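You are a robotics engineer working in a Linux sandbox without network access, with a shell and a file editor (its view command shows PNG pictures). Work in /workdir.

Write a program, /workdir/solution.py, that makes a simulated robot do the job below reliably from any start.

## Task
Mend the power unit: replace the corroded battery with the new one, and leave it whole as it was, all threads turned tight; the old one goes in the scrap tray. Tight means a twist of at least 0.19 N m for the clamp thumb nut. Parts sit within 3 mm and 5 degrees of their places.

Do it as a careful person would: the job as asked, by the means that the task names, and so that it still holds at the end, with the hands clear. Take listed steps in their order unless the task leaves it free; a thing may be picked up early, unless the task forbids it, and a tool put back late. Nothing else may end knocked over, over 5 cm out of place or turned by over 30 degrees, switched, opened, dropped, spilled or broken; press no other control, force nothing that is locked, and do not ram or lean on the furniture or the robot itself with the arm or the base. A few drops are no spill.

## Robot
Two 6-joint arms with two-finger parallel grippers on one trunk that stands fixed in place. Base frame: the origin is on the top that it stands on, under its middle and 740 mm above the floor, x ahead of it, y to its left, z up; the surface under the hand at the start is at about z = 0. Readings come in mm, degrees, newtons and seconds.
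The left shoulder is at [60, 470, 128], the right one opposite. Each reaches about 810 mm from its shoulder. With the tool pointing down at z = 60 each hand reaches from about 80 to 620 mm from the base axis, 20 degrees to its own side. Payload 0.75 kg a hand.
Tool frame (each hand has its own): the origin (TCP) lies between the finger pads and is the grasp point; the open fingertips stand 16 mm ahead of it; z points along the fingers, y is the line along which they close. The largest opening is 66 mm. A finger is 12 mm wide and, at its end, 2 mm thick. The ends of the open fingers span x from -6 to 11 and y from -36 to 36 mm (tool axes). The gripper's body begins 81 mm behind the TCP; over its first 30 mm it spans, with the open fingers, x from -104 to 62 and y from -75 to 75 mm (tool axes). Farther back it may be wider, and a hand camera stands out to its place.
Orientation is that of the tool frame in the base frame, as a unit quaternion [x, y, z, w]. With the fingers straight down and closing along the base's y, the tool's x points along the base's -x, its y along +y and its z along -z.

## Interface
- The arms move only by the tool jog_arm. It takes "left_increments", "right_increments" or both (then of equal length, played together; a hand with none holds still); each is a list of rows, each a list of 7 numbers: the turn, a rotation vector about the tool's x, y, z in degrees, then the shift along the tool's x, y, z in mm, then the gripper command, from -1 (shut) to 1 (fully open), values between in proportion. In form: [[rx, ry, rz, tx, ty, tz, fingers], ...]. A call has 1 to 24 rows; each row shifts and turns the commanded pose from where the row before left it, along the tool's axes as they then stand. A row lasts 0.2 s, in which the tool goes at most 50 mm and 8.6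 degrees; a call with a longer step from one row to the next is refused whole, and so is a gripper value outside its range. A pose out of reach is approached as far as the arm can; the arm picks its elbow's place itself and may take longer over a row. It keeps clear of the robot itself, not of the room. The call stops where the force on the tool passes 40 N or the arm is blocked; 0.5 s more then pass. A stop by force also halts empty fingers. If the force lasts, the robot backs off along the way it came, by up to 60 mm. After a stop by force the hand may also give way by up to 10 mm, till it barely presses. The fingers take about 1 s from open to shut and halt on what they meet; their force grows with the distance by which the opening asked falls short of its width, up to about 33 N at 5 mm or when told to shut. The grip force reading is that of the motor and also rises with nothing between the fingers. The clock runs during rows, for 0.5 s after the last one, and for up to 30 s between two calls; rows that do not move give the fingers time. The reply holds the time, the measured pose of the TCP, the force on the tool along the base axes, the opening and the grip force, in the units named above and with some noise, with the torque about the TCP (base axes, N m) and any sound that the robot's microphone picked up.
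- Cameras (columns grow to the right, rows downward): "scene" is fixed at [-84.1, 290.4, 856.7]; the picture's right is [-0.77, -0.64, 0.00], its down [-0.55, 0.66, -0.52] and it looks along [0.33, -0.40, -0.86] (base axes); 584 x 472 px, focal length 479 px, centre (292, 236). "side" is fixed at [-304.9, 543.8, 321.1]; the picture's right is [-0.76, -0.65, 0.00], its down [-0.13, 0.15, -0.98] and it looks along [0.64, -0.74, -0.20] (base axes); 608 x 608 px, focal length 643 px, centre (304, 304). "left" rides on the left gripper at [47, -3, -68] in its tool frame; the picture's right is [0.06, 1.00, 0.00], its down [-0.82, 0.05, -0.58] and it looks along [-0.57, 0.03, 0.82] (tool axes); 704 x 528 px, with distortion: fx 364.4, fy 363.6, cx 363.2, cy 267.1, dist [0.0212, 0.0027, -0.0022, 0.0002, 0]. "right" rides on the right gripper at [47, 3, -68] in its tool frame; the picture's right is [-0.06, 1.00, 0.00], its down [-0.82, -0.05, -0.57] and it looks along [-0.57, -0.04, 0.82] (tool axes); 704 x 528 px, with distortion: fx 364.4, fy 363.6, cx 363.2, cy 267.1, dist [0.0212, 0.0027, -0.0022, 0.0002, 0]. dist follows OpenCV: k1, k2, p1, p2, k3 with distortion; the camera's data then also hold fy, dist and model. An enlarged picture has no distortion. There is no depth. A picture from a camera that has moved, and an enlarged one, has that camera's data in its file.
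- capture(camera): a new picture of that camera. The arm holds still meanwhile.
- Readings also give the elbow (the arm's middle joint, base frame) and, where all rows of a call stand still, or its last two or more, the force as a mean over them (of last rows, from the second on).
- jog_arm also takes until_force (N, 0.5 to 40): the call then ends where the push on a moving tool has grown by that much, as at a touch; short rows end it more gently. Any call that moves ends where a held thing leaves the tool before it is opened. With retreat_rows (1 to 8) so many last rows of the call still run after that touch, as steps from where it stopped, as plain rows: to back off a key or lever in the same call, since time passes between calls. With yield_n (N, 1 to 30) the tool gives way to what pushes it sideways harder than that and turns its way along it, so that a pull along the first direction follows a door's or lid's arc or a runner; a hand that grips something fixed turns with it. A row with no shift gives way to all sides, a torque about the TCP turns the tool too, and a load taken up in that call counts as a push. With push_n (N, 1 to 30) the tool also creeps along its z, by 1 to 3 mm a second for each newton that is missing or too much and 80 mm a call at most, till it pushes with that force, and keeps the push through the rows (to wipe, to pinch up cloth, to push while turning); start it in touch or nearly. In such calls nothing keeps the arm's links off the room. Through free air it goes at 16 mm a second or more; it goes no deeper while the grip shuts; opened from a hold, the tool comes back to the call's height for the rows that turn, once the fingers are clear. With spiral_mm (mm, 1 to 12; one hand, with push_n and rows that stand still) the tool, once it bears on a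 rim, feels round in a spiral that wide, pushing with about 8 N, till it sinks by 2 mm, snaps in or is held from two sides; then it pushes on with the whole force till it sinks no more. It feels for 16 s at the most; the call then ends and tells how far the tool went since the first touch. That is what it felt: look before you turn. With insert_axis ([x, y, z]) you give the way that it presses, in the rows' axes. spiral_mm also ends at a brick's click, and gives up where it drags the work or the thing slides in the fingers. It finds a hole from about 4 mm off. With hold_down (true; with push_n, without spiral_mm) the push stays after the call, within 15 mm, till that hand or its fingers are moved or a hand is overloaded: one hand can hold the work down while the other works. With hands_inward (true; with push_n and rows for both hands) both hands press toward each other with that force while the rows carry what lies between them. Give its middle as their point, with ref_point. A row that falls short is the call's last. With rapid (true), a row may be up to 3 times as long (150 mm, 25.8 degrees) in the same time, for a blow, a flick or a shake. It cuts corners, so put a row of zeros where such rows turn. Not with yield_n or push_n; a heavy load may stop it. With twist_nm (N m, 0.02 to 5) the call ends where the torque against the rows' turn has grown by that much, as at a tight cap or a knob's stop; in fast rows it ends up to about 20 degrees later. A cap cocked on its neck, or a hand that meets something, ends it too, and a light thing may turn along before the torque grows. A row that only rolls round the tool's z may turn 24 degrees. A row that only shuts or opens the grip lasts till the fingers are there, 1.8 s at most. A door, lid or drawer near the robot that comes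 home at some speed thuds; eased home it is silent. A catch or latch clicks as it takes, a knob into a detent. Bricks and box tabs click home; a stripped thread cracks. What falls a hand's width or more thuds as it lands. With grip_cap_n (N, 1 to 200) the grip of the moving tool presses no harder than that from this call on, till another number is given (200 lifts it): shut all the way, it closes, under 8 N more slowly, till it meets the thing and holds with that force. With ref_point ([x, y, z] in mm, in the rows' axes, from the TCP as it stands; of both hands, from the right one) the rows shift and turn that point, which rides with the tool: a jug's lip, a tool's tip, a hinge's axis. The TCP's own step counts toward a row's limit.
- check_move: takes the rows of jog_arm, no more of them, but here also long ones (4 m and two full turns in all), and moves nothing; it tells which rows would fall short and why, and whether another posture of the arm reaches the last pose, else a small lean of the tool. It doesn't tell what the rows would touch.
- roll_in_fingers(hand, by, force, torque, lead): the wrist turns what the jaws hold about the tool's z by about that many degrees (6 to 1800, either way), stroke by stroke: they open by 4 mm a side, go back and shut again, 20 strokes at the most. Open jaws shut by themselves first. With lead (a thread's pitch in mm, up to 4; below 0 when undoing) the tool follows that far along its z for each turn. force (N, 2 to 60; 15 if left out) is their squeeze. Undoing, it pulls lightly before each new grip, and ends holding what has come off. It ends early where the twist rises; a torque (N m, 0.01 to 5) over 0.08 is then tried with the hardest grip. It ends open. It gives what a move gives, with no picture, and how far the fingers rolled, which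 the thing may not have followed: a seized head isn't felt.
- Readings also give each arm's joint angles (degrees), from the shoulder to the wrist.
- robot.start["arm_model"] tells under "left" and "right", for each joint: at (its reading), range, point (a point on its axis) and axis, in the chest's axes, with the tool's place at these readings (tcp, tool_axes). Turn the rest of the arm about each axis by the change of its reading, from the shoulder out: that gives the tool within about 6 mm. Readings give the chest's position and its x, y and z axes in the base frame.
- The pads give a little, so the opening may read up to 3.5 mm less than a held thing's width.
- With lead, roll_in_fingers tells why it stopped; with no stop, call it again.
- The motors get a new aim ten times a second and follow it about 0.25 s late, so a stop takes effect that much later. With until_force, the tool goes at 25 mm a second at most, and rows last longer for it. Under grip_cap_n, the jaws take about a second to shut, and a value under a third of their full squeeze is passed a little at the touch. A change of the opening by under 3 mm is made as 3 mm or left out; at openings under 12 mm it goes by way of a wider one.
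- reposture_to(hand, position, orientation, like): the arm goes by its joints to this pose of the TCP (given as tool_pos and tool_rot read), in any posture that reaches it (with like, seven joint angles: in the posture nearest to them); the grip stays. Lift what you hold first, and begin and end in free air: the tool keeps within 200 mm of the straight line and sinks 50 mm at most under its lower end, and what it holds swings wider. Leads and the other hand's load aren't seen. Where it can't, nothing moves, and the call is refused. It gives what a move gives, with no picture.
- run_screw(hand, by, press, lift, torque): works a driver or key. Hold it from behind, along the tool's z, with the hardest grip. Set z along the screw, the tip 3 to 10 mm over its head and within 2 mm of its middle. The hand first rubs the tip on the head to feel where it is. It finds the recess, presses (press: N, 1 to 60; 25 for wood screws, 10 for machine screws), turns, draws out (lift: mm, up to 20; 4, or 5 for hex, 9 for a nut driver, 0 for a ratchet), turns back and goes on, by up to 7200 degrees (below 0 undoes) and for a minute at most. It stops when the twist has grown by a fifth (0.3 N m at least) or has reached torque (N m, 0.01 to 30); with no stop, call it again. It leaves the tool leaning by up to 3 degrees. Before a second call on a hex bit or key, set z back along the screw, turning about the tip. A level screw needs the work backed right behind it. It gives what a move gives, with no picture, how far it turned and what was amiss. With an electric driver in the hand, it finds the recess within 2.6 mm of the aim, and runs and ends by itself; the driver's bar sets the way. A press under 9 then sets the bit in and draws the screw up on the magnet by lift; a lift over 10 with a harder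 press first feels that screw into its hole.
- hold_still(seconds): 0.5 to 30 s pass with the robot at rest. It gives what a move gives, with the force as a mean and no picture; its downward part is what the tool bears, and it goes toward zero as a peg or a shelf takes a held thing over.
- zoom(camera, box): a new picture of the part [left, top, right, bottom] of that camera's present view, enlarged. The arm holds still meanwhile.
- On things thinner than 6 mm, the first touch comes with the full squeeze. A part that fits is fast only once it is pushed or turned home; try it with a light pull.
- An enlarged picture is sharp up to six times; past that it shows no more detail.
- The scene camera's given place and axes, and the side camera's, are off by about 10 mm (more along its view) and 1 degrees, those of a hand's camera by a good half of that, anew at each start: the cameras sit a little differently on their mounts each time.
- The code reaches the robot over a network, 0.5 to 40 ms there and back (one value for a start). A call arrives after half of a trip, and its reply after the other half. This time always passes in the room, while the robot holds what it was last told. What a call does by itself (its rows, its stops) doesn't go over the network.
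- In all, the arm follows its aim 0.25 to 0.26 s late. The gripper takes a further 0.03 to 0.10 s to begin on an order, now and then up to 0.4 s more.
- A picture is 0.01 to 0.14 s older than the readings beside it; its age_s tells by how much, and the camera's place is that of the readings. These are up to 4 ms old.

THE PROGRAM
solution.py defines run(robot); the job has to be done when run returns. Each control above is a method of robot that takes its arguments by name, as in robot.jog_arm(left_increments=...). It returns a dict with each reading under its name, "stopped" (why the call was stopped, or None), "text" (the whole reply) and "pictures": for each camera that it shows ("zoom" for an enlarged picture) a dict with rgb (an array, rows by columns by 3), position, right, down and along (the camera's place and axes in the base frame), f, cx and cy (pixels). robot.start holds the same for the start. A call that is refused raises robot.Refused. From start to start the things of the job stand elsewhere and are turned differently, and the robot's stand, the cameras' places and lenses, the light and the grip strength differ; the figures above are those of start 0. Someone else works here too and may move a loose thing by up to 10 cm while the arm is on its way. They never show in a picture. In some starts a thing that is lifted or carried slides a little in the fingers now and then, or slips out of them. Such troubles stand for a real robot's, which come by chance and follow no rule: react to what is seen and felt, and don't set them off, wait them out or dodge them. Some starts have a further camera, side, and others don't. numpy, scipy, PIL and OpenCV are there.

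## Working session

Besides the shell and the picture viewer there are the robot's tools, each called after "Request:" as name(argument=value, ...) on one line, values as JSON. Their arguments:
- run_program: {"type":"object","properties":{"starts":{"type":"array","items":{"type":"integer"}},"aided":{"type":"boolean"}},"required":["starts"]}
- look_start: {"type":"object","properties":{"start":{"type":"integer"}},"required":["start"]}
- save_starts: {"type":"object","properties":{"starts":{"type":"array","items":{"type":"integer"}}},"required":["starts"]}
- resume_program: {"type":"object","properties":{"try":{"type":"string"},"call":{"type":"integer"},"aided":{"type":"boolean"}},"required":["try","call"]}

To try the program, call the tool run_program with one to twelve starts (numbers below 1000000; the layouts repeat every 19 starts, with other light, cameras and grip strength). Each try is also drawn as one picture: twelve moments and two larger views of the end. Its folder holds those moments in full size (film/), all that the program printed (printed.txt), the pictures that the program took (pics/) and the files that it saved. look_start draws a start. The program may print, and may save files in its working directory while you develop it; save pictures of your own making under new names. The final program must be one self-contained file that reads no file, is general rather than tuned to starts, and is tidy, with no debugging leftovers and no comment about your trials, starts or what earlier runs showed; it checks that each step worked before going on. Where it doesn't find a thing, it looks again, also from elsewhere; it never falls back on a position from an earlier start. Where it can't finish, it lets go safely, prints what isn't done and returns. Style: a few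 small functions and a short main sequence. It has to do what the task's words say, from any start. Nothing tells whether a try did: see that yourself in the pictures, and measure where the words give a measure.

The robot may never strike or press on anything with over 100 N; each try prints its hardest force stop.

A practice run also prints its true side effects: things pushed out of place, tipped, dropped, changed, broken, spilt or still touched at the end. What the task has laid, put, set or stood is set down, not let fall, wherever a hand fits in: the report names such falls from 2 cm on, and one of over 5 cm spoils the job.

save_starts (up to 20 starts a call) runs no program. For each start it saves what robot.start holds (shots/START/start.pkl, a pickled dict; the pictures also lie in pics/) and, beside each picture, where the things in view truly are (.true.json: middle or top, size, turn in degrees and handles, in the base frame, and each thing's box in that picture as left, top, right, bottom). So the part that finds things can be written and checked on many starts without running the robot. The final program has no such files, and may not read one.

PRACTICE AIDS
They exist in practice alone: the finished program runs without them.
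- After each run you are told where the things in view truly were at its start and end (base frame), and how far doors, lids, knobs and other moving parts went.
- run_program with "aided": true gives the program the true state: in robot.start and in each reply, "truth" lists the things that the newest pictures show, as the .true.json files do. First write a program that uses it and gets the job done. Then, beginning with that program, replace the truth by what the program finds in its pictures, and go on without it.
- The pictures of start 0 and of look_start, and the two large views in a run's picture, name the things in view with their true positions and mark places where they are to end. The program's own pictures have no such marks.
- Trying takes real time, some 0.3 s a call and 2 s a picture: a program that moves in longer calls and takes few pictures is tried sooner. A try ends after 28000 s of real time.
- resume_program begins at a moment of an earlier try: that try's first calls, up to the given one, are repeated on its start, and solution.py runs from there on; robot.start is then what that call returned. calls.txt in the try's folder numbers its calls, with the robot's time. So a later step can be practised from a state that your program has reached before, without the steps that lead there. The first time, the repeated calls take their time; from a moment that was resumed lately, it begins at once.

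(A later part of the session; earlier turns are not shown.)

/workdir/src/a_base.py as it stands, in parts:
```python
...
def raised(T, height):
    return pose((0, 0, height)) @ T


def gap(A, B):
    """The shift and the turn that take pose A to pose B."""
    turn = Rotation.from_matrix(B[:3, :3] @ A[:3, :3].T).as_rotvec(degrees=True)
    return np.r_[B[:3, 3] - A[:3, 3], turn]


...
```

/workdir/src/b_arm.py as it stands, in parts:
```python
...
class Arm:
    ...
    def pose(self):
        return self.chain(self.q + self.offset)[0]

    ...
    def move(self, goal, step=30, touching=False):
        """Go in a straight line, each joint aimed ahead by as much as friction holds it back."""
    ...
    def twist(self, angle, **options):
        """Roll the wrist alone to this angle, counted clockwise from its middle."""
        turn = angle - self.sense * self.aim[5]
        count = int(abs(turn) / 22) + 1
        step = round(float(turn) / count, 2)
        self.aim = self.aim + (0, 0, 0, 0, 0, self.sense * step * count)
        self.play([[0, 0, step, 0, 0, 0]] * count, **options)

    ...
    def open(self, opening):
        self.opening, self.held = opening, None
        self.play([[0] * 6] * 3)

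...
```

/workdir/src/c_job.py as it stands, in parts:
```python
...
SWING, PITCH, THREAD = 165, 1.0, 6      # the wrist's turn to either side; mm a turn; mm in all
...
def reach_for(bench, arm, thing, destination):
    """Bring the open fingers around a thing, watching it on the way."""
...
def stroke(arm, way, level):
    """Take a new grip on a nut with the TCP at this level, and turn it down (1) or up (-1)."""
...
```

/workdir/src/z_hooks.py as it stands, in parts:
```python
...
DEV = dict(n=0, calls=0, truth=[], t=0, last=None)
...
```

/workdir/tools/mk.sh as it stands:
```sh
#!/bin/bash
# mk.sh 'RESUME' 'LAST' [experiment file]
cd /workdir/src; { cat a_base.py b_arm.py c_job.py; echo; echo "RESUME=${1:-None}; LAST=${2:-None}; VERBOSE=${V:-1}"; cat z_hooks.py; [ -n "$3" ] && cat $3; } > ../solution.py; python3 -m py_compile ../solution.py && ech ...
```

```bash
cd /workdir; cat runs/037_start0/printed.txt | cut -c1-150 | awk '{print $1,$(NF-16),$(NF-15),$(NF-14),$(NF-13),$(NF-12),$(NF-11),$(NF-10),$(NF-9),$(NF-8),$(NF-7),$(NF-3)}' | head -65
```

```text
-3 19.48] w 22.9 q 72.0 lag -2.79 Fz 0.7 T 75]y-2t0
-6 19.44] w 22.9 q 69.1 lag -2.86 Fz 1.2 T 75]y-2t0
-9 19.42] w 22.9 q 66.6 lag -3.38 Fz -0.7 T 75]y-2t0
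-12 19.44] w 22.9 q 63.8 lag -3.56 Fz 0.6 T 75]y0t0
-15 19.42] w 22.9 q 60.5 lag -3.32 Fz 0.1 T 75]y3t0
-18 19.40] w 22.9 q 57.4 lag -3.19 Fz 0.8 T 75]y6t0
-21 19.42] w 22.9 q 54.4 lag -3.21 Fz -0.5 T 75]y9t0
-24 19.43] w 22.9 q 51.5 lag -3.26 Fz 0.8 T 75]y12t0
-27 19.41] w 22.9 q 47.9 lag -2.67 Fz -0.9 T 75]y16t0
-30 19.39] w 22.9 q 44.9 lag -2.63 Fz 0.1 T 75]y19t0
-33 19.50] w 22.9 q 41.7 lag -2.48 Fz 0.4 T 75]y22t0
-36 19.51] w 22.9 q 38.5 lag -2.26 Fz -0.2 T 75]y25t0
-39 19.52] w 22.9 q 35.4 lag -2.19 Fz 0.7 T 75]y29t0
-42 19.53] w 22.9 q 32.5 lag -2.24 Fz 0.5 T 75]y32t0
-45 19.53] w 22.9 q 29.6 lag -2.33 Fz 0.0 T 75]y34t0
-48 19.54] w 22.9 q 26.5 lag -2.28 Fz 1.4 T 75]y38t0
-60 19.55] w 22.9 q 14.7 lag -2.47 Fz 0.5 T 75]y50t0
-80 19.52] w 22.9 q -5.1 lag -2.63 Fz 1.0 T 75]y69t0
-100 19.55] w 22.9 q -25.2 lag -2.62 Fz 0.1 T 75]y89t0
-120 19.65] w 22.9 q -45.3 lag -2.50 Fz 0.3 T 75]y110t0
-100 19.52] w 22.9 q -26.6 lag -1.18 Fz 0.4 T 75]y91t0
-80 19.52] w 22.9 q -6.5 lag -1.26 Fz 2.0 T 75]y71t0
-60 19.51] w 22.9 q 13.4 lag -1.13 Fz 0.2 T 75]y51t0
-50 19.54] w 22.9 q 23.8 lag -1.56 Fz -0.7 T 75]y41t0
-47 19.50] w 22.9 q 26.6 lag -1.42 Fz 0.1 T 75]y38t0
-44 19.40] w 22.9 q 29.6 lag -1.39 Fz 0.7 T 75]y35t0
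-41 19.42] w 22.9 q 32.6 lag -1.40 Fz -0.3 T 75]y32t0
-38 19.42] w 22.9 q 35.4 lag -1.20 Fz -1.1 T 75]y29t0
-35 19.41] w 22.9 q 38.5 lag -1.30 Fz 0.1 T 75]y26t0
-32 19.40] w 22.9 q 41.4 lag -1.13 Fz 0.2 T 75]y23t0
-29 19.39] w 22.9 q 44.5 lag -1.23 Fz 0.0 T 75]y20t0
-26 19.42] w 22.9 q 47.5 lag -1.27 Fz -1.1 T 75]y17t0
-23 19.44] w 22.9 q 50.4 lag -1.15 Fz -0.2 T 75]y14t0
-20 19.49] w 22.9 q 53.3 lag -1.12 Fz 0.4 T 75]y12t0
-17 19.47] w 22.9 q 56.3 lag -1.05 Fz 0.2 T 75]y9t0
-14 19.39] w 22.9 q 59.0 lag -0.81 Fz 1.6 T 75]y7t0
-11 19.44] w 22.9 q 61.6 lag -0.36 Fz -0.6 T 75]y5t0
-8 19.46] w 22.9 q 64.7 lag -0.49 Fz 0.5 T 75]y2t0
-5 19.38] w 22.9 q 67.8 lag -0.53 Fz -0.4 T 75]y-1t0
-2 19.38] w 22.9 q 70.6 lag -0.39 Fz 0.4 T 75]y-2t0
1 19.56] w 22.9 q 73.4 lag -0.13 Fz 0.4 T 75]y-2t0
4 19.37] w 23.3 q 76.4 lag -0.15 Fz 2.2 T 75]y-2t0
7 19.54] w 23.3 q 79.5 lag -0.27 Fz 2.3 T 75]y-2t0
10 19.53] w 23.7 q 82.6 lag -0.38 Fz 1.4 T 75]y-2t0
13 19.37] w 23.3 q 86.3 lag -1.03 Fz 0.7 T 75]y-2t0
16 19.35] w 22.9 q 89.3 lag -1.06 Fz 0.4 T 75]y-2t0
19 19.16] w 22.6 q 92.2 lag -1.02 Fz 0.0 T 75]y-2t0
22 19.16] w 22.6 q 94.6 lag -0.40 Fz -0.2 T 75]y-2t0
25 19.47] w 22.2 q 97.6 lag -0.42 Fz -2.6 T 75]y-2t0
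```

```bash
cd /workdir; cat > src/x1.py <<'EOF'
def experiment(bench):
    np.set_printoptions(precision=2, suppress=True, linewidth=220, sign=' ', floatmode='fixed')
    arm = bench.arms[0]; r = bench.robot
    arm.aim = arm.q.copy(); arm.opening = 34
    def say(tag):
        rep = DEV['reply']
        print('%-5s' % tag, gap(seat, arm.pose)[:3].round(1), 'w', arm.width, 'T', rep['right_torque'][2], [(t['yaw']) for t in DEV['truth'] if 'nut' in t['name']], [(t['foot_top_z'], t['tilt']) for t in DEV['truth'] if 'bar' in t['name']])
    def sweep(a0, steps):
        arm.open(34); arm.twist(a0); arm.open(0); say('shut'); p = arm.pose
        for a in steps:
            arm.twist(a0 + a); say('%.0f' % a)
            if norm(gap(p, arm.pose)[:2]) > 2.5: break
    for k in (1, 0):
        arm.open(40); arm.move(raised(arm.pose, 25), step=8); arm.twist(0)
        nut = bench.nuts[k]; seat = bench.unit.pose @ nut.seat
        reach_for(bench, arm, nut, nut.pose)
        sweep(-100, np.arange(5, 200, 5) if k else np.arange(4, 60, 4))
        sweep(50, -np.arange(4, 70, 4))
        sweep(-50, np.arange(4, 100, 4))
EOF
tools/mk.sh '("028_start0","CONN")' None x1.py
```

```text
built
```

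Request:
resume_program(try="031_start0", call=625, aided=true)

```text
start 0: the program ran to its end; ended at 993 s after 123 calls; force stops 0; side effects: pu nut1 is still touched; picture: runs/038_start0/film.png
truly, at the start (base frame, mm): new battery middle [218.0, 176.0, 28.0], turned 94.0 degrees; battery clamp bar middle [213.0, -80.0, 64.0], turned -90.0 degrees; clamp thumb nut middle [213.0, -12.0, 75.0], turned -90.0 degrees; clamp thumb nut middle [213.0, -148.0, 75.0], turned -90.0 degrees; battery connector middle [242.0, -80.0, 72.0], turned -90.0 degrees; corroded battery middle [213.0, -80.0, 35.0], turned -90.0 degrees; scrap tray top [251.0, -340.0, 4.0], turned -90.0 degrees; lock power unit middle [241.0, -50.0, 39.0], turned -90.0 degrees; leaflet middle [501.0, -3.0, 133.0], turned -98.0 degrees; scrap tray middle [251.0, -340.0, 15.0], turned -90.0 degrees
truly, at the end (base frame, mm): new battery middle [212.0, -81.0, 34.0], turned -90.0 degrees; battery clamp bar middle [212.0, -81.0, 64.0], turned -90.0 degrees; clamp thumb nut middle [212.0, -13.0, 75.0], turned -124.0 degrees; clamp thumb nut middle [212.0, -149.0, 75.0], turned -11.0 degrees; battery connector middle [131.0, -173.0, 13.0], turned -89.0 degrees; corroded battery middle [252.0, -342.0, 32.0], turned -90.0 degrees; scrap tray top [251.0, -340.0, 4.0], turned -90.0 degrees; lock power unit middle [240.0, -51.0, 39.0], turned -90.0 degrees; scrap tray middle [251.0, -340.0, 15.0], turned -90.0 degrees; leaflet middle [501.0, -3.0, 133.0], turned -98.0 degrees; terminal block middle [586.0, 530.0, 8.0], turned -83.0 degrees; sealed screw tub middle [646.0, 430.0, 32.0], turned -86.0 degrees
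0] w 22.9 T 0.51 [-123.0, -52.0] [([59.0, 69.0], 0)]
12    [ 3.30 -1.20 17.30] w 23.3 T 0.39 [-123.0, -52.0] [([59.0, 69.0], 0)]
16    [ 3.80 -1.70 17.20] w 23.7 T 0.42 [-123.0, -52.0] [([59.0, 69.0], 0)]
20    [ 4.50 -2.40 17.10] w 23.7 T 0.37 [-123.0, -52.0] [([59.0, 69.0], 0)]
shut  [ 1.70 -1.30 17.10] w 22.9 T 0.06 [-123.0, -52.0] [([59.0, 69.0], 0)]
-4    [ 1.80 -1.30 17.00] w 22.9 T -0.21 [-123.0, -52.0] [([59.0, 69.0], 0)]
-8    [ 1.80 -1.20 17.00] w 22.9 T -0.35 [-123.0, -52.0] [([59.0, 69.0], 0)]
-12   [ 1.80 -1.30 17.00] w 22.9 T -0.45 [-123.0, -52.0] [([59.0, 69.0], 0)]
-16   [ 1.70 -1.30 16.80] w 23.3 T -0.09 [-123.0, -49.0] [([59.0, 69.0], 0)]
-20   [ 1.70 -1.40 16.90] w 23.3 T -0.1 [-123.0, -45.0] [([59.0, 69.0], 0)]
-24   [ 1.80 -1.50 16.90] w 22.9 T -0.11 [-123.0, -41.0] [([59.0, 69.0], 0)]
-28   [ 1.80 -1.60 16.80] w 22.9 T -0.13 [-123.0, -37.0] [([59.0, 69.0], 0)]
-32   [ 1.90 -1.60 16.90] w 22.9 T -0.11 [-123.0, -32.0] [([59.0, 69.0], 0)]
-36   [ 1.90 -1.60 16.90] w 22.9 T -0.09 [-123.0, -29.0] [([59.0, 69.0], 0)]
-40   [ 2.00 -1.70 16.90] w 22.9 T -0.1 [-123.0, -24.0] [([59.0, 69.0], 0)]
-44   [ 2.10 -1.80 16.90] w 22.9 T -0.29 [-123.0, -22.0] [([59.0, 69.0], 0)]
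-48   [ 1.90 -2.20 16.80] w 23.3 T -0.49 [-123.0, -21.0] [([59.0, 69.0], 0)]
-52   [ 1.70 -2.70 16.80] w 23.7 T -0.51 [-123.0, -21.0] [([59.0, 69.0], 0)]
-56   [ 1.80 -3.10 16.80] w 23.7 T -0.09 [-123.0, -18.0] [([59.0, 69.0], 0)]
-60   [ 1.90 -3.30 16.70] w 23.7 T -0.08 [-124.0, -14.0] [([59.0, 69.0], 0)]
-64   [ 2.00 -3.20 16.70] w 23.7 T -0.15 [-124.0, -11.0] [([59.0, 69.0], 0)]
-68   [ 2.30 -4.00 16.90] w 23.3 T -0.21 [-124.0, -11.0] [([59.0, 69.0], 0)]
shut  [ 2.70 -1.30 16.60] w 23.7 T -0.03 [-124.0, -11.0] [([59.0, 69.0], 0)]
4     [ 2.60 -1.20 16.60] w 23.7 T 0.2 [-124.0, -11.0] [([59.0, 69.0], 0)]
8     [ 2.60 -1.00 16.70] w 23.7 T 0.17 [-124.0, -11.0] [([59.0, 69.0], 0)]
12    [ 2.50 -1.20 16.60] w 22.9 T 0.06 [-124.0, -11.0] [([59.0, 69.0], 0)]
16    [ 2.60 -1.00 16.60] w 22.9 T 0.15 [-124.0, -11.0] [([59.0, 69.0], 0)]
20    [ 2.60 -1.00 16.70] w 22.9 T 0.35 [-124.0, -11.0] [([59.0, 69.0], 0)]
24    [ 2.70 -1.10 16.60] w 22.9 T 0.47 [-124.0, -11.0] [([59.0, 69.0], 0)]
28    [ 2.70 -1.60 16.60] w 23.3 T 0.48 [-124.0, -11.0] [([59.0, 69.0], 0)]
32    [ 2.80 -2.40 16.90] w 23.7 T 0.39 [-124.0, -11.0] [([59.0, 69.0], 0)]
36    [ 2.60 -3.00 16.80] w 23.7 T 0.44 [-124.0, -11.0] [([59.0, 69.0], 0)]
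40    [ 1.90 -3.70 16.60] w 23.3 T 0.28 [-124.0, -11.0] [([59.0, 69.0], 0)]
```

```bash
cd /workdir; cat runs/038_start0/printed.txt | cut -c1-150 | head -120
```

```text
  L001 #567 power uni q0.80 d [-2.61  1.06  1.20 -0.02  0.08 -0.02] at [216.29 -81.29   0.51  -0.01   0.06  -0.54] [240 -50  39]y-90t0
   settle right 1 [-0.24  0.43  0.53  0.05 -0.02  0.34]
  L002 #570 power uni q0.86 d [-0.24 -0.80 -0.69  0.05 -0.06 -0.09] at [216.05 -82.09  -0.18   0.04   0.00  -0.63] [240 -50  39]y-90t0
   settle right 6 [-0.34 -0.06 -1.69 -0.04  0.02  0.07]
shut  [-3.60 -0.10 19.40] w 23.7 T -0.02 [-96.0, -52.0] [([59.0, 69.0], 0)]
5     [-4.30  0.10 19.40] w 23.7 T 0.13 [-96.0, -52.0] [([59.0, 69.0], 0)]
10    [-5.20  0.50 19.70] w 23.3 T 0.13 [-96.0, -52.0] [([59.0, 69.0], 0)]
15    [-5.60  0.90 19.60] w 22.9 T 0.17 [-96.0, -52.0] [([59.0, 69.0], 0)]
20    [-5.60  1.20 19.80] w 22.9 T 0.41 [-96.0, -52.0] [([59.0, 69.0], 0)]
25    [-5.60  1.20 19.80] w 22.9 T 0.36 [-101.0, -52.0] [([59.0, 69.0], 0)]
30    [-5.50  1.40 19.80] w 22.9 T 0.4 [-106.0, -52.0] [([59.0, 69.0], 0)]
35    [-5.40  1.40 19.90] w 22.9 T 0.43 [-110.0, -52.0] [([59.0, 69.0], 0)]
40    [-5.50  1.70 20.10] w 22.9 T 0.48 [-115.0, -52.0] [([59.0, 69.0], 0)]
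shut  [-4.70 -1.50 19.90] w 22.9 T 0.08 [-115.0, -52.0] [([59.0, 69.0], 0)]
-4    [-5.00 -1.70 19.90] w 22.9 T -0.2 [-115.0, -52.0] [([59.0, 69.0], 0)]
-8    [-5.00 -1.70 19.90] w 22.9 T -0.29 [-115.0, -52.0] [([59.0, 69.0], 0)]
-12   [-5.00 -1.70 20.00] w 22.9 T -0.35 [-115.0, -52.0] [([59.0, 69.0], 0)]
-16   [-4.90 -1.80 20.00] w 22.9 T -0.38 [-111.0, -52.0] [([59.0, 69.0], 0)]
-20   [-4.90 -1.90 20.00] w 22.9 T -0.36 [-107.0, -52.0] [([59.0, 69.0], 0)]
-24   [-4.80 -2.10 20.20] w 22.9 T -0.35 [-103.0, -52.0] [([59.0, 69.0], 0)]
-28   [-4.70 -2.20 20.30] w 22.9 T -0.33 [-99.0, -52.0] [([59.0, 69.0], 0)]
-32   [-4.60 -2.20 20.30] w 22.9 T -0.33 [-95.0, -52.0] [([59.0, 69.0], 0)]
-36   [-4.50 -2.30 20.30] w 22.9 T -0.36 [-91.0, -52.0] [([59.0, 69.0], 0)]
-40   [-4.30 -2.40 20.30] w 22.9 T -0.33 [-88.0, -52.0] [([59.0, 69.0], 0)]
-44   [-4.20 -2.40 20.30] w 22.9 T -0.25 [-83.0, -52.0] [([59.0, 69.0], 0)]
-48   [-4.40 -2.40 20.40] w 22.9 T -0.32 [-80.0, -52.0] [([59.0, 69.0], 0)]
-52   [-4.20 -2.50 20.50] w 22.9 T -0.31 [-75.0, -52.0] [([59.0, 69.0], 0)]
-56   [-4.10 -2.50 20.40] w 22.9 T -0.29 [-72.0, -52.0] [([59.0, 69.0], 0)]
-60   [-4.00 -2.60 20.60] w 22.9 T -0.29 [-68.0, -52.0] [([59.0, 69.0], 0)]
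-64   [-3.60 -2.60 20.50] w 22.9 T -0.24 [-63.0, -52.0] [([59.0, 69.0], 0)]
-68   [-3.50 -2.60 20.60] w 22.9 T -0.3 [-60.0, -52.0] [([59.0, 69.0], 0)]
shut  [-3.50 -0.90 22.30] w 22.9 T 0.03 [-60.0, -52.0] [([59.0, 69.0], 0)]
4     [-3.40 -0.90 22.40] w 22.9 T 0.27 [-60.0, -52.0] [([59.0, 69.0], 0)]
8     [-3.40 -1.00 22.50] w 22.9 T 0.31 [-63.0, -52.0] [([59.0, 69.0], 0)]
12    [-3.40 -1.00 22.50] w 22.9 T 0.33 [-67.0, -52.0] [([59.0, 69.0], 0)]
16    [-3.40 -1.00 22.50] w 22.9 T 0.34 [-71.0, -52.0] [([59.0, 69.0], 0)]
20    [-3.40 -1.00 22.40] w 22.9 T 0.33 [-75.0, -52.0] [([59.0, 69.0], 0)]
24    [-3.40 -1.00 22.50] w 22.9 T 0.36 [-78.0, -52.0] [([59.0, 69.0], 0)]
28    [-3.40 -1.10 22.50] w 22.9 T 0.36 [-82.0, -52.0] [([59.0, 69.0], 0)]
32    [-3.40 -1.10 22.30] w 22.9 T 0.31 [-86.0, -52.0] [([59.0, 69.0], 0)]
36    [-3.40 -1.10 22.40] w 22.9 T 0.34 [-90.0, -52.0] [([59.0, 69.0], 0)]
40    [-3.40 -1.10 22.40] w 22.9 T 0.34 [-93.0, -52.0] [([59.0, 69.0], 0)]
44    [-3.50 -1.10 22.40] w 22.9 T 0.38 [-97.0, -52.0] [([59.0, 69.0], 0)]
48    [-3.50 -1.10 22.40] w 22.9 T 0.34 [-101.0, -52.0] [([59.0, 69.0], 0)]
52    [-3.50 -1.20 22.30] w 22.9 T 0.38 [-105.0, -52.0] [([59.0, 69.0], 0)]
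56    [-3.50 -1.20 22.30] w 22.9 T 0.4 [-109.0, -52.0] [([59.0, 69.0], 0)]
60    [-3.60 -1.30 22.40] w 22.9 T 0.45 [-112.0, -52.0] [([59.0, 69.0], 0)]
64    [-3.70 -1.30 22.30] w 22.9 T 0.46 [-116.0, -52.0] [([59.0, 69.0], 0)]
68    [-3.80 -1.40 22.30] w 22.9 T 0.43 [-119.0, -52.0] [([59.0, 69.0], 0)]
72    [-3.90 -1.40 22.30] w 22.9 T 0.49 [-122.0, -52.0] [([59.0, 69.0], 0)]
76    [-4.30 -1.80 22.30] w 23.3 T 0.46 [-123.0, -52.0] [([59.0, 69.0], 0)]
80    [-4.80 -2.10 22.40] w 23.7 T 0.38 [-123.0, -52.0] [([59.0, 69.0], 0)]
84    [-5.50 -2.50 22.40] w 23.3 T 0.33 [-123.0, -52.0] [([59.0, 69.0], 0)]
  L003 #637 power uni q0.92 d [ 2.51 -2.18  0.16 -0.00 -0.02  0.36] at [218.53 -84.30  -0.02   0.03  -0.02  -0.28] [240 -51  39]y-90t0
   settle right 2 [ 0.47 -0.27  0.10  0.22 -0.13  0.17]
  L004 #641 power uni q0.91 d [ 0.01  1.19 -0.99 -0.06 -0.09 -0.16] at [218.54 -83.11  -1.02  -0.03  -0.11  -0.43] [240 -51  39]y-90t0
   settle right 2 [ 0.33 -0.03 -1.60  0.13  0.00 -0.21]
shut  [ 1.70 -0.80 17.30] w 22.9 T -0.06 [-123.0, -52.0] [([59.0, 69.0], 0)]
4     [ 1.90 -0.90 17.30] w 22.9 T 0.39 [-123.0, -52.0] [([59.0, 69.0], 0)]
8     [ 2.60 -1.20 17.40] w 22.9 T 0.51 [-123.0, -52.0] [([59.0, 69.0], 0)]
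12    [ 3.30 -1.20 17.30] w 23.3 T 0.39 [-123.0, -52.0] [([59.0, 69.0], 0)]
16    [ 3.80 -1.70 17.20] w 23.7 T 0.42 [-123.0, -52.0] [([59.0, 69.0], 0)]
20    [ 4.50 -2.40 17.10] w 23.7 T 0.37 [-123.0, -52.0] [([59.0, 69.0], 0)]
shut  [ 1.70 -1.30 17.10] w 22.9 T 0.06 [-123.0, -52.0] [([59.0, 69.0], 0)]
-4    [ 1.80 -1.30 17.00] w 22.9 T -0.21 [-123.0, -52.0] [([59.0, 69.0], 0)]
-8    [ 1.80 -1.20 17.00] w 22.9 T -0.35 [-123.0, -52.0] [([59.0, 69.0], 0)]
-12   [ 1.80 -1.30 17.00] w 22.9 T -0.45 [-123.0, -52.0] [([59.0, 69.0], 0)]
-16   [ 1.70 -1.30 16.80] w 23.3 T -0.09 [-123.0, -49.0] [([59.0, 69.0], 0)]
-20   [ 1.70 -1.40 16.90] w 23.3 T -0.1 [-123.0, -45.0] [([59.0, 69.0], 0)]
-24   [ 1.80 -1.50 16.90] w 22.9 T -0.11 [-123.0, -41.0] [([59.0, 69.0], 0)]
-28   [ 1.80 -1.60 16.80] w 22.9 T -0.13 [-123.0, -37.0] [([59.0, 69.0], 0)]
-32   [ 1.90 -1.60 16.90] w 22.9 T -0.11 [-123.0, -32.0] [([59.0, 69.0], 0)]
-36   [ 1.90 -1.60 16.90] w 22.9 T -0.09 [-123.0, -29.0] [([59.0, 69.0], 0)]
-40   [ 2.00 -1.70 16.90] w 22.9 T -0.1 [-123.0, -24.0] [([59.0, 69.0], 0)]
-44   [ 2.10 -1.80 16.90] w 22.9 T -0.29 [-123.0, -22.0] [([59.0, 69.0], 0)]
-48   [ 1.90 -2.20 16.80] w 23.3 T -0.49 [-123.0, -21.0] [([59.0, 69.0], 0)]
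-52   [ 1.70 -2.70 16.80] w 23.7 T -0.51 [-123.0, -21.0] [([59.0, 69.0], 0)]
-56   [ 1.80 -3.10 16.80] w 23.7 T -0.09 [-123.0, -18.0] [([59.0, 69.0], 0)]
-60   [ 1.90 -3.30 16.70] w 23.7 T -0.08 [-124.0, -14.0] [([59.0, 69.0], 0)]
-64   [ 2.00 -3.20 16.70] w 23.7 T -0.15 [-124.0, -11.0] [([59.0, 69.0], 0)]
-68   [ 2.30 -4.00 16.90] w 23.3 T -0.21 [-124.0, -11.0] [([59.0, 69.0], 0)]
shut  [ 2.70 -1.30 16.60] w 23.7 T -0.03 [-124.0, -11.0] [([59.0, 69.0], 0)]
4     [ 2.60 -1.20 16.60] w 23.7 T 0.2 [-124.0, -11.0] [([59.0, 69.0], 0)]
8     [ 2.60 -1.00 16.70] w 23.7 T 0.17 [-124.0, -11.0] [([59.0, 69.0], 0)]
12    [ 2.50 -1.20 16.60] w 22.9 T 0.06 [-124.0, -11.0] [([59.0, 69.0], 0)]
16    [ 2.60 -1.00 16.60] w 22.9 T 0.15 [-124.0, -11.0] [([59.0, 69.0], 0)]
20    [ 2.60 -1.00 16.70] w 22.9 T 0.35 [-124.0, -11.0] [([59.0, 69.0], 0)]
24    [ 2.70 -1.10 16.60] w 22.9 T 0.47 [-124.0, -11.0] [([59.0, 69.0], 0)]
28    [ 2.70 -1.60 16.60] w 23.3 T 0.48 [-124.0, -11.0] [([59.0, 69.0], 0)]
32    [ 2.80 -2.40 16.90] w 23.7 T 0.39 [-124.0, -11.0] [([59.0, 69.0], 0)]
36    [ 2.60 -3.00 16.80] w 23.7 T 0.44 [-124.0, -11.0] [([59.0, 69.0], 0)]
40    [ 1.90 -3.70 16.60] w 23.3 T 0.28 [-124.0, -11.0] [([59.0, 69.0], 0)]
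```

```bash
cd /workdir; cat > src/x1.py <<'EOF'
def experiment(bench):
    np.set_printoptions(precision=2, suppress=True, linewidth=220, sign=' ', floatmode='fixed')
    arm = bench.arms[1]; r = bench.robot; nut = bench.nuts[1]; seat = bench.unit.pose @ nut.seat
    arm.aim = arm.q.copy(); arm.opening = 0
    r.capture(camera='left')
    def say(tag):
        rep = DEV['reply']
        print('%-5s' % tag, gap(seat, arm.pose)[:3].round(1), 'w', arm.width, 'T', rep['left_torque'][2], [(t['yaw'], t['foot_top_z'][0]) for t in DEV['truth'] if 'nut' in t['name']], [(t['foot_top_z'], t['tilt']) for t in DEV['truth'] if 'bar' in t['name']])
    arm.twist(-164); say('start')
    arm.twist(SWING); say('first')
    level = arm.pose[2, 3]
    for count in range(1, 6):
        stroke(arm, 1, level - count * 0.917); say('stroke')
        if arm.width < 10: return
    for k in range(1):
        arm.open(34); arm.twist(-165); arm.open(0); say('shut')
        for a in [-100, *range(-40, 166, 10)]:
            arm.twist(a); say('%.0f' % a)
            if norm(gap(seat, arm.pose)[:2]) > 7 or DEV['reply']['left_torque'][2] > 0.45: return
EOF
tools/mk.sh '("024_start0","nut1")' None x1.py
```

```text
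built
```

Request:
resume_program(try="024_start0", call=218, aided=true)

```text
start 0: the program ran to its end; ended at 367 s after 7 calls; force stops 0; side effects: pu nut0 is still touched; picture: runs/039_start0/film.png
truly, at the start (base frame, mm): new battery middle [218.0, 176.0, 28.0], turned 94.0 degrees; battery clamp bar middle [213.0, -80.0, 64.0], turned -90.0 degrees; clamp thumb nut middle [213.0, -12.0, 75.0], turned -90.0 degrees; clamp thumb nut middle [213.0, -148.0, 75.0], turned -90.0 degrees; battery connector middle [242.0, -80.0, 72.0], turned -90.0 degrees; corroded battery middle [213.0, -80.0, 35.0], turned -90.0 degrees; scrap tray top [251.0, -340.0, 4.0], turned -90.0 degrees; lock power unit middle [241.0, -50.0, 39.0], turned -90.0 degrees; leaflet middle [501.0, -3.0, 133.0], turned -98.0 degrees; scrap tray middle [251.0, -340.0, 15.0], turned -90.0 degrees
truly, at the end (base frame, mm): new battery middle [122.0, -67.0, 28.0], turned -90.0 degrees; battery clamp bar middle [213.0, -81.0, 64.0], turned -90.0 degrees; clamp thumb nut middle [213.0, -12.0, 81.0], turned 23.0 degrees; clamp thumb nut middle [143.0, -246.0, 6.0], turned -124.0 degrees; battery connector middle [131.0, -173.0, 13.0], turned -89.0 degrees; corroded battery middle [213.0, -80.0, 35.0], turned -90.0 degrees; scrap tray top [251.0, -340.0, 4.0], turned -90.0 degrees; lock power unit middle [241.0, -50.0, 39.0], turned -90.0 degrees; leaflet middle [501.0, -3.0, 133.0], turned -98.0 degrees; scrap tray middle [251.0, -340.0, 15.0], turned -90.0 degrees; terminal block middle [586.0, 530.0, 8.0], turned -83.0 degrees; sealed screw tub middle [646.0, 430.0, 32.0], turned -86.0 degrees
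start [  35.90  487.00  181.50] w 0.0 T 0.02 [(23.0, 75.0), (-124.0, 0.0)] [([59.0, 69.0], 0)]
first [  35.70  488.00  181.50] w 0.0 T 0.0 [(23.0, 75.0), (-124.0, 0.0)] [([59.0, 69.0], 0)]
   stroke 1 [ 254.72  473.20  250.25] 0.0 0.7423078411783024 [-0.1, -0.3, 0.1] [0.01, 0.03, -0.02]
stroke [  35.20  487.50  181.80] w 0.0 T -0.02 [(23.0, 75.0), (-124.0, 0.0)] [([59.0, 69.0], 0)]
```

```bash
cd /workdir; cat runs/039_start0/printed.txt | cut -c1-150 | head -30
```

```text
start [  35.90  487.00  181.50] w 0.0 T 0.02 [(23.0, 75.0), (-124.0, 0.0)] [([59.0, 69.0], 0)]
first [  35.70  488.00  181.50] w 0.0 T 0.0 [(23.0, 75.0), (-124.0, 0.0)] [([59.0, 69.0], 0)]
   stroke 1 [ 254.72  473.20  250.25] 0.0 0.7423078411783024 [-0.1, -0.3, 0.1] [0.01, 0.03, -0.02]
stroke [  35.20  487.50  181.80] w 0.0 T -0.02 [(23.0, 75.0), (-124.0, 0.0)] [([59.0, 69.0], 0)]
```

```bash
cd /workdir; sed -i "s/bench.arms\[1\]/bench.arms[0]/; s/left_torque/right_torque/g; s/camera='left'/camera='right'/" src/x1.py; tools/mk.sh '("024_start0","nut1")' None x1.py
```

```text
built
```

Request:
resume_program(try="024_start0", call=218, aided=true)

```text
start 0: the program ran to its end; ended at 425 s after 44 calls; force stops 0; side effects: pu nut0 is still touched; picture: runs/040_start0/film.png
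truly, at the start (base frame, mm): new battery middle [218.0, 176.0, 28.0], turned 94.0 degrees; battery clamp bar middle [213.0, -80.0, 64.0], turned -90.0 degrees; clamp thumb nut middle [213.0, -12.0, 75.0], turned -90.0 degrees; clamp thumb nut middle [213.0, -148.0, 75.0], turned -90.0 degrees; battery connector middle [242.0, -80.0, 72.0], turned -90.0 degrees; corroded battery middle [213.0, -80.0, 35.0], turned -90.0 degrees; scrap tray top [251.0, -340.0, 4.0], turned -90.0 degrees; lock power unit middle [241.0, -50.0, 39.0], turned -90.0 degrees; leaflet middle [501.0, -3.0, 133.0], turned -98.0 degrees; scrap tray middle [251.0, -340.0, 15.0], turned -90.0 degrees
truly, at the end (base frame, mm): new battery middle [122.0, -67.0, 28.0], turned -90.0 degrees; battery clamp bar middle [212.0, -81.0, 64.0], turned -90.0 degrees; clamp thumb nut middle [213.0, -12.0, 75.0], turned 5.0 degrees; clamp thumb nut middle [143.0, -246.0, 6.0], turned -124.0 degrees; battery connector middle [131.0, -173.0, 13.0], turned -89.0 degrees; corroded battery middle [212.0, -80.0, 35.0], turned -90.0 degrees; scrap tray top [251.0, -340.0, 4.0], turned -90.0 degrees; lock power unit middle [241.0, -50.0, 39.0], turned -90.0 degrees; leaflet middle [501.0, -3.0, 133.0], turned -98.0 degrees; scrap tray middle [251.0, -340.0, 15.0], turned -90.0 degrees; terminal block middle [586.0, 530.0, 8.0], turned -83.0 degrees; sealed screw tub middle [646.0, 430.0, 32.0], turned -86.0 degrees
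 0.0)] [([59.0, 69.0], 0)]
   stroke 1 [217.01 -15.43  91.07] 22.9 -1.8033853408406628 [0.2, 0.0, -0.2] [0.18, 0.15, 0.0]
stroke [-2.50 -1.20 22.60] w 22.9 T 0.0 [(88.0, 73.0), (-124.0, 0.0)] [([59.0, 69.0], 0)]
   stroke 1 [216.70 -15.32  90.85] 22.9 -1.4879595718049075 [1.5, 2.1, 0.0] [0.01, 0.24, 0.03]
stroke [-2.80 -1.10 22.40] w 22.9 T 0.03 [(124.0, 72.0), (-124.0, 0.0)] [([59.0, 69.0], 0)]
   stroke 1 [216.99 -15.22  89.36] 22.9 -1.6151810422068138 [-0.6, -0.4, 0.4] [0.07, 0.2, 0.01]
stroke [-2.50 -1.00 20.90] w 22.9 T 0.01 [(160.0, 71.0), (-124.0, 0.0)] [([59.0, 69.0], 0)]
   stroke 1 [216.78 -15.31  88.99] 22.9 -1.4223328507309816 [2.1, 3.4, -0.2] [0.03, 0.24, -0.01]
stroke [-2.70 -1.00 20.60] w 22.9 T -0.01 [(-164.0, 70.0), (-124.0, 0.0)] [([59.0, 69.0], 0)]
   stroke 1 [216.97 -15.44  87.18] 22.9 -1.8545406754681721 [-0.4, -1.1, 0.6] [0.04, 0.13, 0.05]
stroke [-2.50 -1.20 18.70] w 22.9 T 0.05 [(-128.0, 70.0), (-124.0, 0.0)] [([59.0, 69.0], 0)]
shut  [-3.40 -1.20 19.00] w 23.3 T -0.03 [(-128.0, 70.0), (-124.0, 0.0)] [([59.0, 69.0], 0)]
-100  [-4.10  0.00 19.10] w 23.3 T 0.05 [(169.0, 69.0), (-124.0, 0.0)] [([59.0, 69.0], 0)]
-40   [-3.20  1.10 18.70] w 22.9 T 0.04 [(110.0, 69.0), (-124.0, 0.0)] [([59.0, 69.0], 0)]
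-30   [-3.00  1.20 18.70] w 22.9 T 0.04 [(101.0, 69.0), (-124.0, 0.0)] [([59.0, 69.0], 0)]
-20   [-2.70  1.10 18.70] w 22.9 T 0.02 [(91.0, 69.0), (-124.0, 0.0)] [([59.0, 69.0], 0)]
-10   [-2.50  1.10 18.80] w 22.9 T 0.01 [(81.0, 69.0), (-124.0, 0.0)] [([59.0, 69.0], 0)]
0     [-2.30  1.00 18.70] w 22.9 T 0.03 [(71.0, 69.0), (-124.0, 0.0)] [([59.0, 69.0], 0)]
10    [-2.10  0.90 18.80] w 22.9 T 0.04 [(61.0, 69.0), (-124.0, 0.0)] [([59.0, 69.0], 0)]
20    [-2.00  0.80 18.70] w 22.9 T -0.03 [(51.0, 69.0), (-124.0, 0.0)] [([59.0, 69.0], 0)]
30    [-1.80  0.60 18.70] w 22.9 T 0.05 [(41.0, 69.0), (-124.0, 0.0)] [([59.0, 69.0], 0)]
40    [-1.70  0.40 18.70] w 22.9 T 0.02 [(31.0, 69.0), (-124.0, 0.0)] [([59.0, 69.0], 0)]
50    [-1.90  0.20 18.70] w 22.9 T 0.18 [(23.0, 69.0), (-124.0, 0.0)] [([59.0, 69.0], 0)]
60    [-2.00  0.10 18.60] w 22.9 T 0.28 [(15.0, 69.0), (-124.0, 0.0)] [([59.0, 69.0], 0)]
70    [-2.20 -0.00 18.60] w 22.9 T 0.29 [(6.0, 69.0), (-124.0, 0.0)] [([59.0, 69.0], 0)]
80    [-3.70 -0.20 18.70] w 23.7 T 0.4 [(5.0, 69.0), (-124.0, 0.0)] [([59.0, 70.0], 0)]
90    [-5.90  0.70 18.80] w 23.3 T 0.15 [(5.0, 69.0), (-124.0, 0.0)] [([59.0, 69.0], 0)]
100   [-7.20  2.20 18.40] w 22.6 T 0.28 [(5.0, 69.0), (-124.0, 0.0)] [([59.0, 69.0], 0)]
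```

```bash
cd /workdir; cat runs/040_start0/printed.txt | cut -c1-150 | head -30
```

```text
start [-3.20 -0.90 23.80] w 22.9 T 0.01 [(23.0, 75.0), (-124.0, 0.0)] [([59.0, 69.0], 0)]
first [-2.50 -1.50 22.90] w 22.9 T 0.02 [(54.0, 74.0), (-124.0, 0.0)] [([59.0, 69.0], 0)]
   stroke 1 [217.01 -15.43  91.07] 22.9 -1.8033853408406628 [0.2, 0.0, -0.2] [0.18, 0.15, 0.0]
stroke [-2.50 -1.20 22.60] w 22.9 T 0.0 [(88.0, 73.0), (-124.0, 0.0)] [([59.0, 69.0], 0)]
   stroke 1 [216.70 -15.32  90.85] 22.9 -1.4879595718049075 [1.5, 2.1, 0.0] [0.01, 0.24, 0.03]
stroke [-2.80 -1.10 22.40] w 22.9 T 0.03 [(124.0, 72.0), (-124.0, 0.0)] [([59.0, 69.0], 0)]
   stroke 1 [216.99 -15.22  89.36] 22.9 -1.6151810422068138 [-0.6, -0.4, 0.4] [0.07, 0.2, 0.01]
stroke [-2.50 -1.00 20.90] w 22.9 T 0.01 [(160.0, 71.0), (-124.0, 0.0)] [([59.0, 69.0], 0)]
   stroke 1 [216.78 -15.31  88.99] 22.9 -1.4223328507309816 [2.1, 3.4, -0.2] [0.03, 0.24, -0.01]
stroke [-2.70 -1.00 20.60] w 22.9 T -0.01 [(-164.0, 70.0), (-124.0, 0.0)] [([59.0, 69.0], 0)]
   stroke 1 [216.97 -15.44  87.18] 22.9 -1.8545406754681721 [-0.4, -1.1, 0.6] [0.04, 0.13, 0.05]
stroke [-2.50 -1.20 18.70] w 22.9 T 0.05 [(-128.0, 70.0), (-124.0, 0.0)] [([59.0, 69.0], 0)]
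shut  [-3.40 -1.20 19.00] w 23.3 T -0.03 [(-128.0, 70.0), (-124.0, 0.0)] [([59.0, 69.0], 0)]
-100  [-4.10  0.00 19.10] w 23.3 T 0.05 [(169.0, 69.0), (-124.0, 0.0)] [([59.0, 69.0], 0)]
-40   [-3.20  1.10 18.70] w 22.9 T 0.04 [(110.0, 69.0), (-124.0, 0.0)] [([59.0, 69.0], 0)]
-30   [-3.00  1.20 18.70] w 22.9 T 0.04 [(101.0, 69.0), (-124.0, 0.0)] [([59.0, 69.0], 0)]
-20   [-2.70  1.10 18.70] w 22.9 T 0.02 [(91.0, 69.0), (-124.0, 0.0)] [([59.0, 69.0], 0)]
-10   [-2.50  1.10 18.80] w 22.9 T 0.01 [(81.0, 69.0), (-124.0, 0.0)] [([59.0, 69.0], 0)]
0     [-2.30  1.00 18.70] w 22.9 T 0.03 [(71.0, 69.0), (-124.0, 0.0)] [([59.0, 69.0], 0)]
10    [-2.10  0.90 18.80] w 22.9 T 0.04 [(61.0, 69.0), (-124.0, 0.0)] [([59.0, 69.0], 0)]
20    [-2.00  0.80 18.70] w 22.9 T -0.03 [(51.0, 69.0), (-124.0, 0.0)] [([59.0, 69.0], 0)]
30    [-1.80  0.60 18.70] w 22.9 T 0.05 [(41.0, 69.0), (-124.0, 0.0)] [([59.0, 69.0], 0)]
40    [-1.70  0.40 18.70] w 22.9 T 0.02 [(31.0, 69.0), (-124.0, 0.0)] [([59.0, 69.0], 0)]
50    [-1.90  0.20 18.70] w 22.9 T 0.18 [(23.0, 69.0), (-124.0, 0.0)] [([59.0, 69.0], 0)]
60    [-2.00  0.10 18.60] w 22.9 T 0.28 [(15.0, 69.0), (-124.0, 0.0)] [([59.0, 69.0], 0)]
70    [-2.20 -0.00 18.60] w 22.9 T 0.29 [(6.0, 69.0), (-124.0, 0.0)] [([59.0, 69.0], 0)]
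80    [-3.70 -0.20 18.70] w 23.7 T 0.4 [(5.0, 69.0), (-124.0, 0.0)] [([59.0, 70.0], 0)]
90    [-5.90  0.70 18.80] w 23.3 T 0.15 [(5.0, 69.0), (-124.0, 0.0)] [([59.0, 69.0], 0)]
100   [-7.20  2.20 18.40] w 22.6 T 0.28 [(5.0, 69.0), (-124.0, 0.0)] [([59.0, 69.0], 0)]
```

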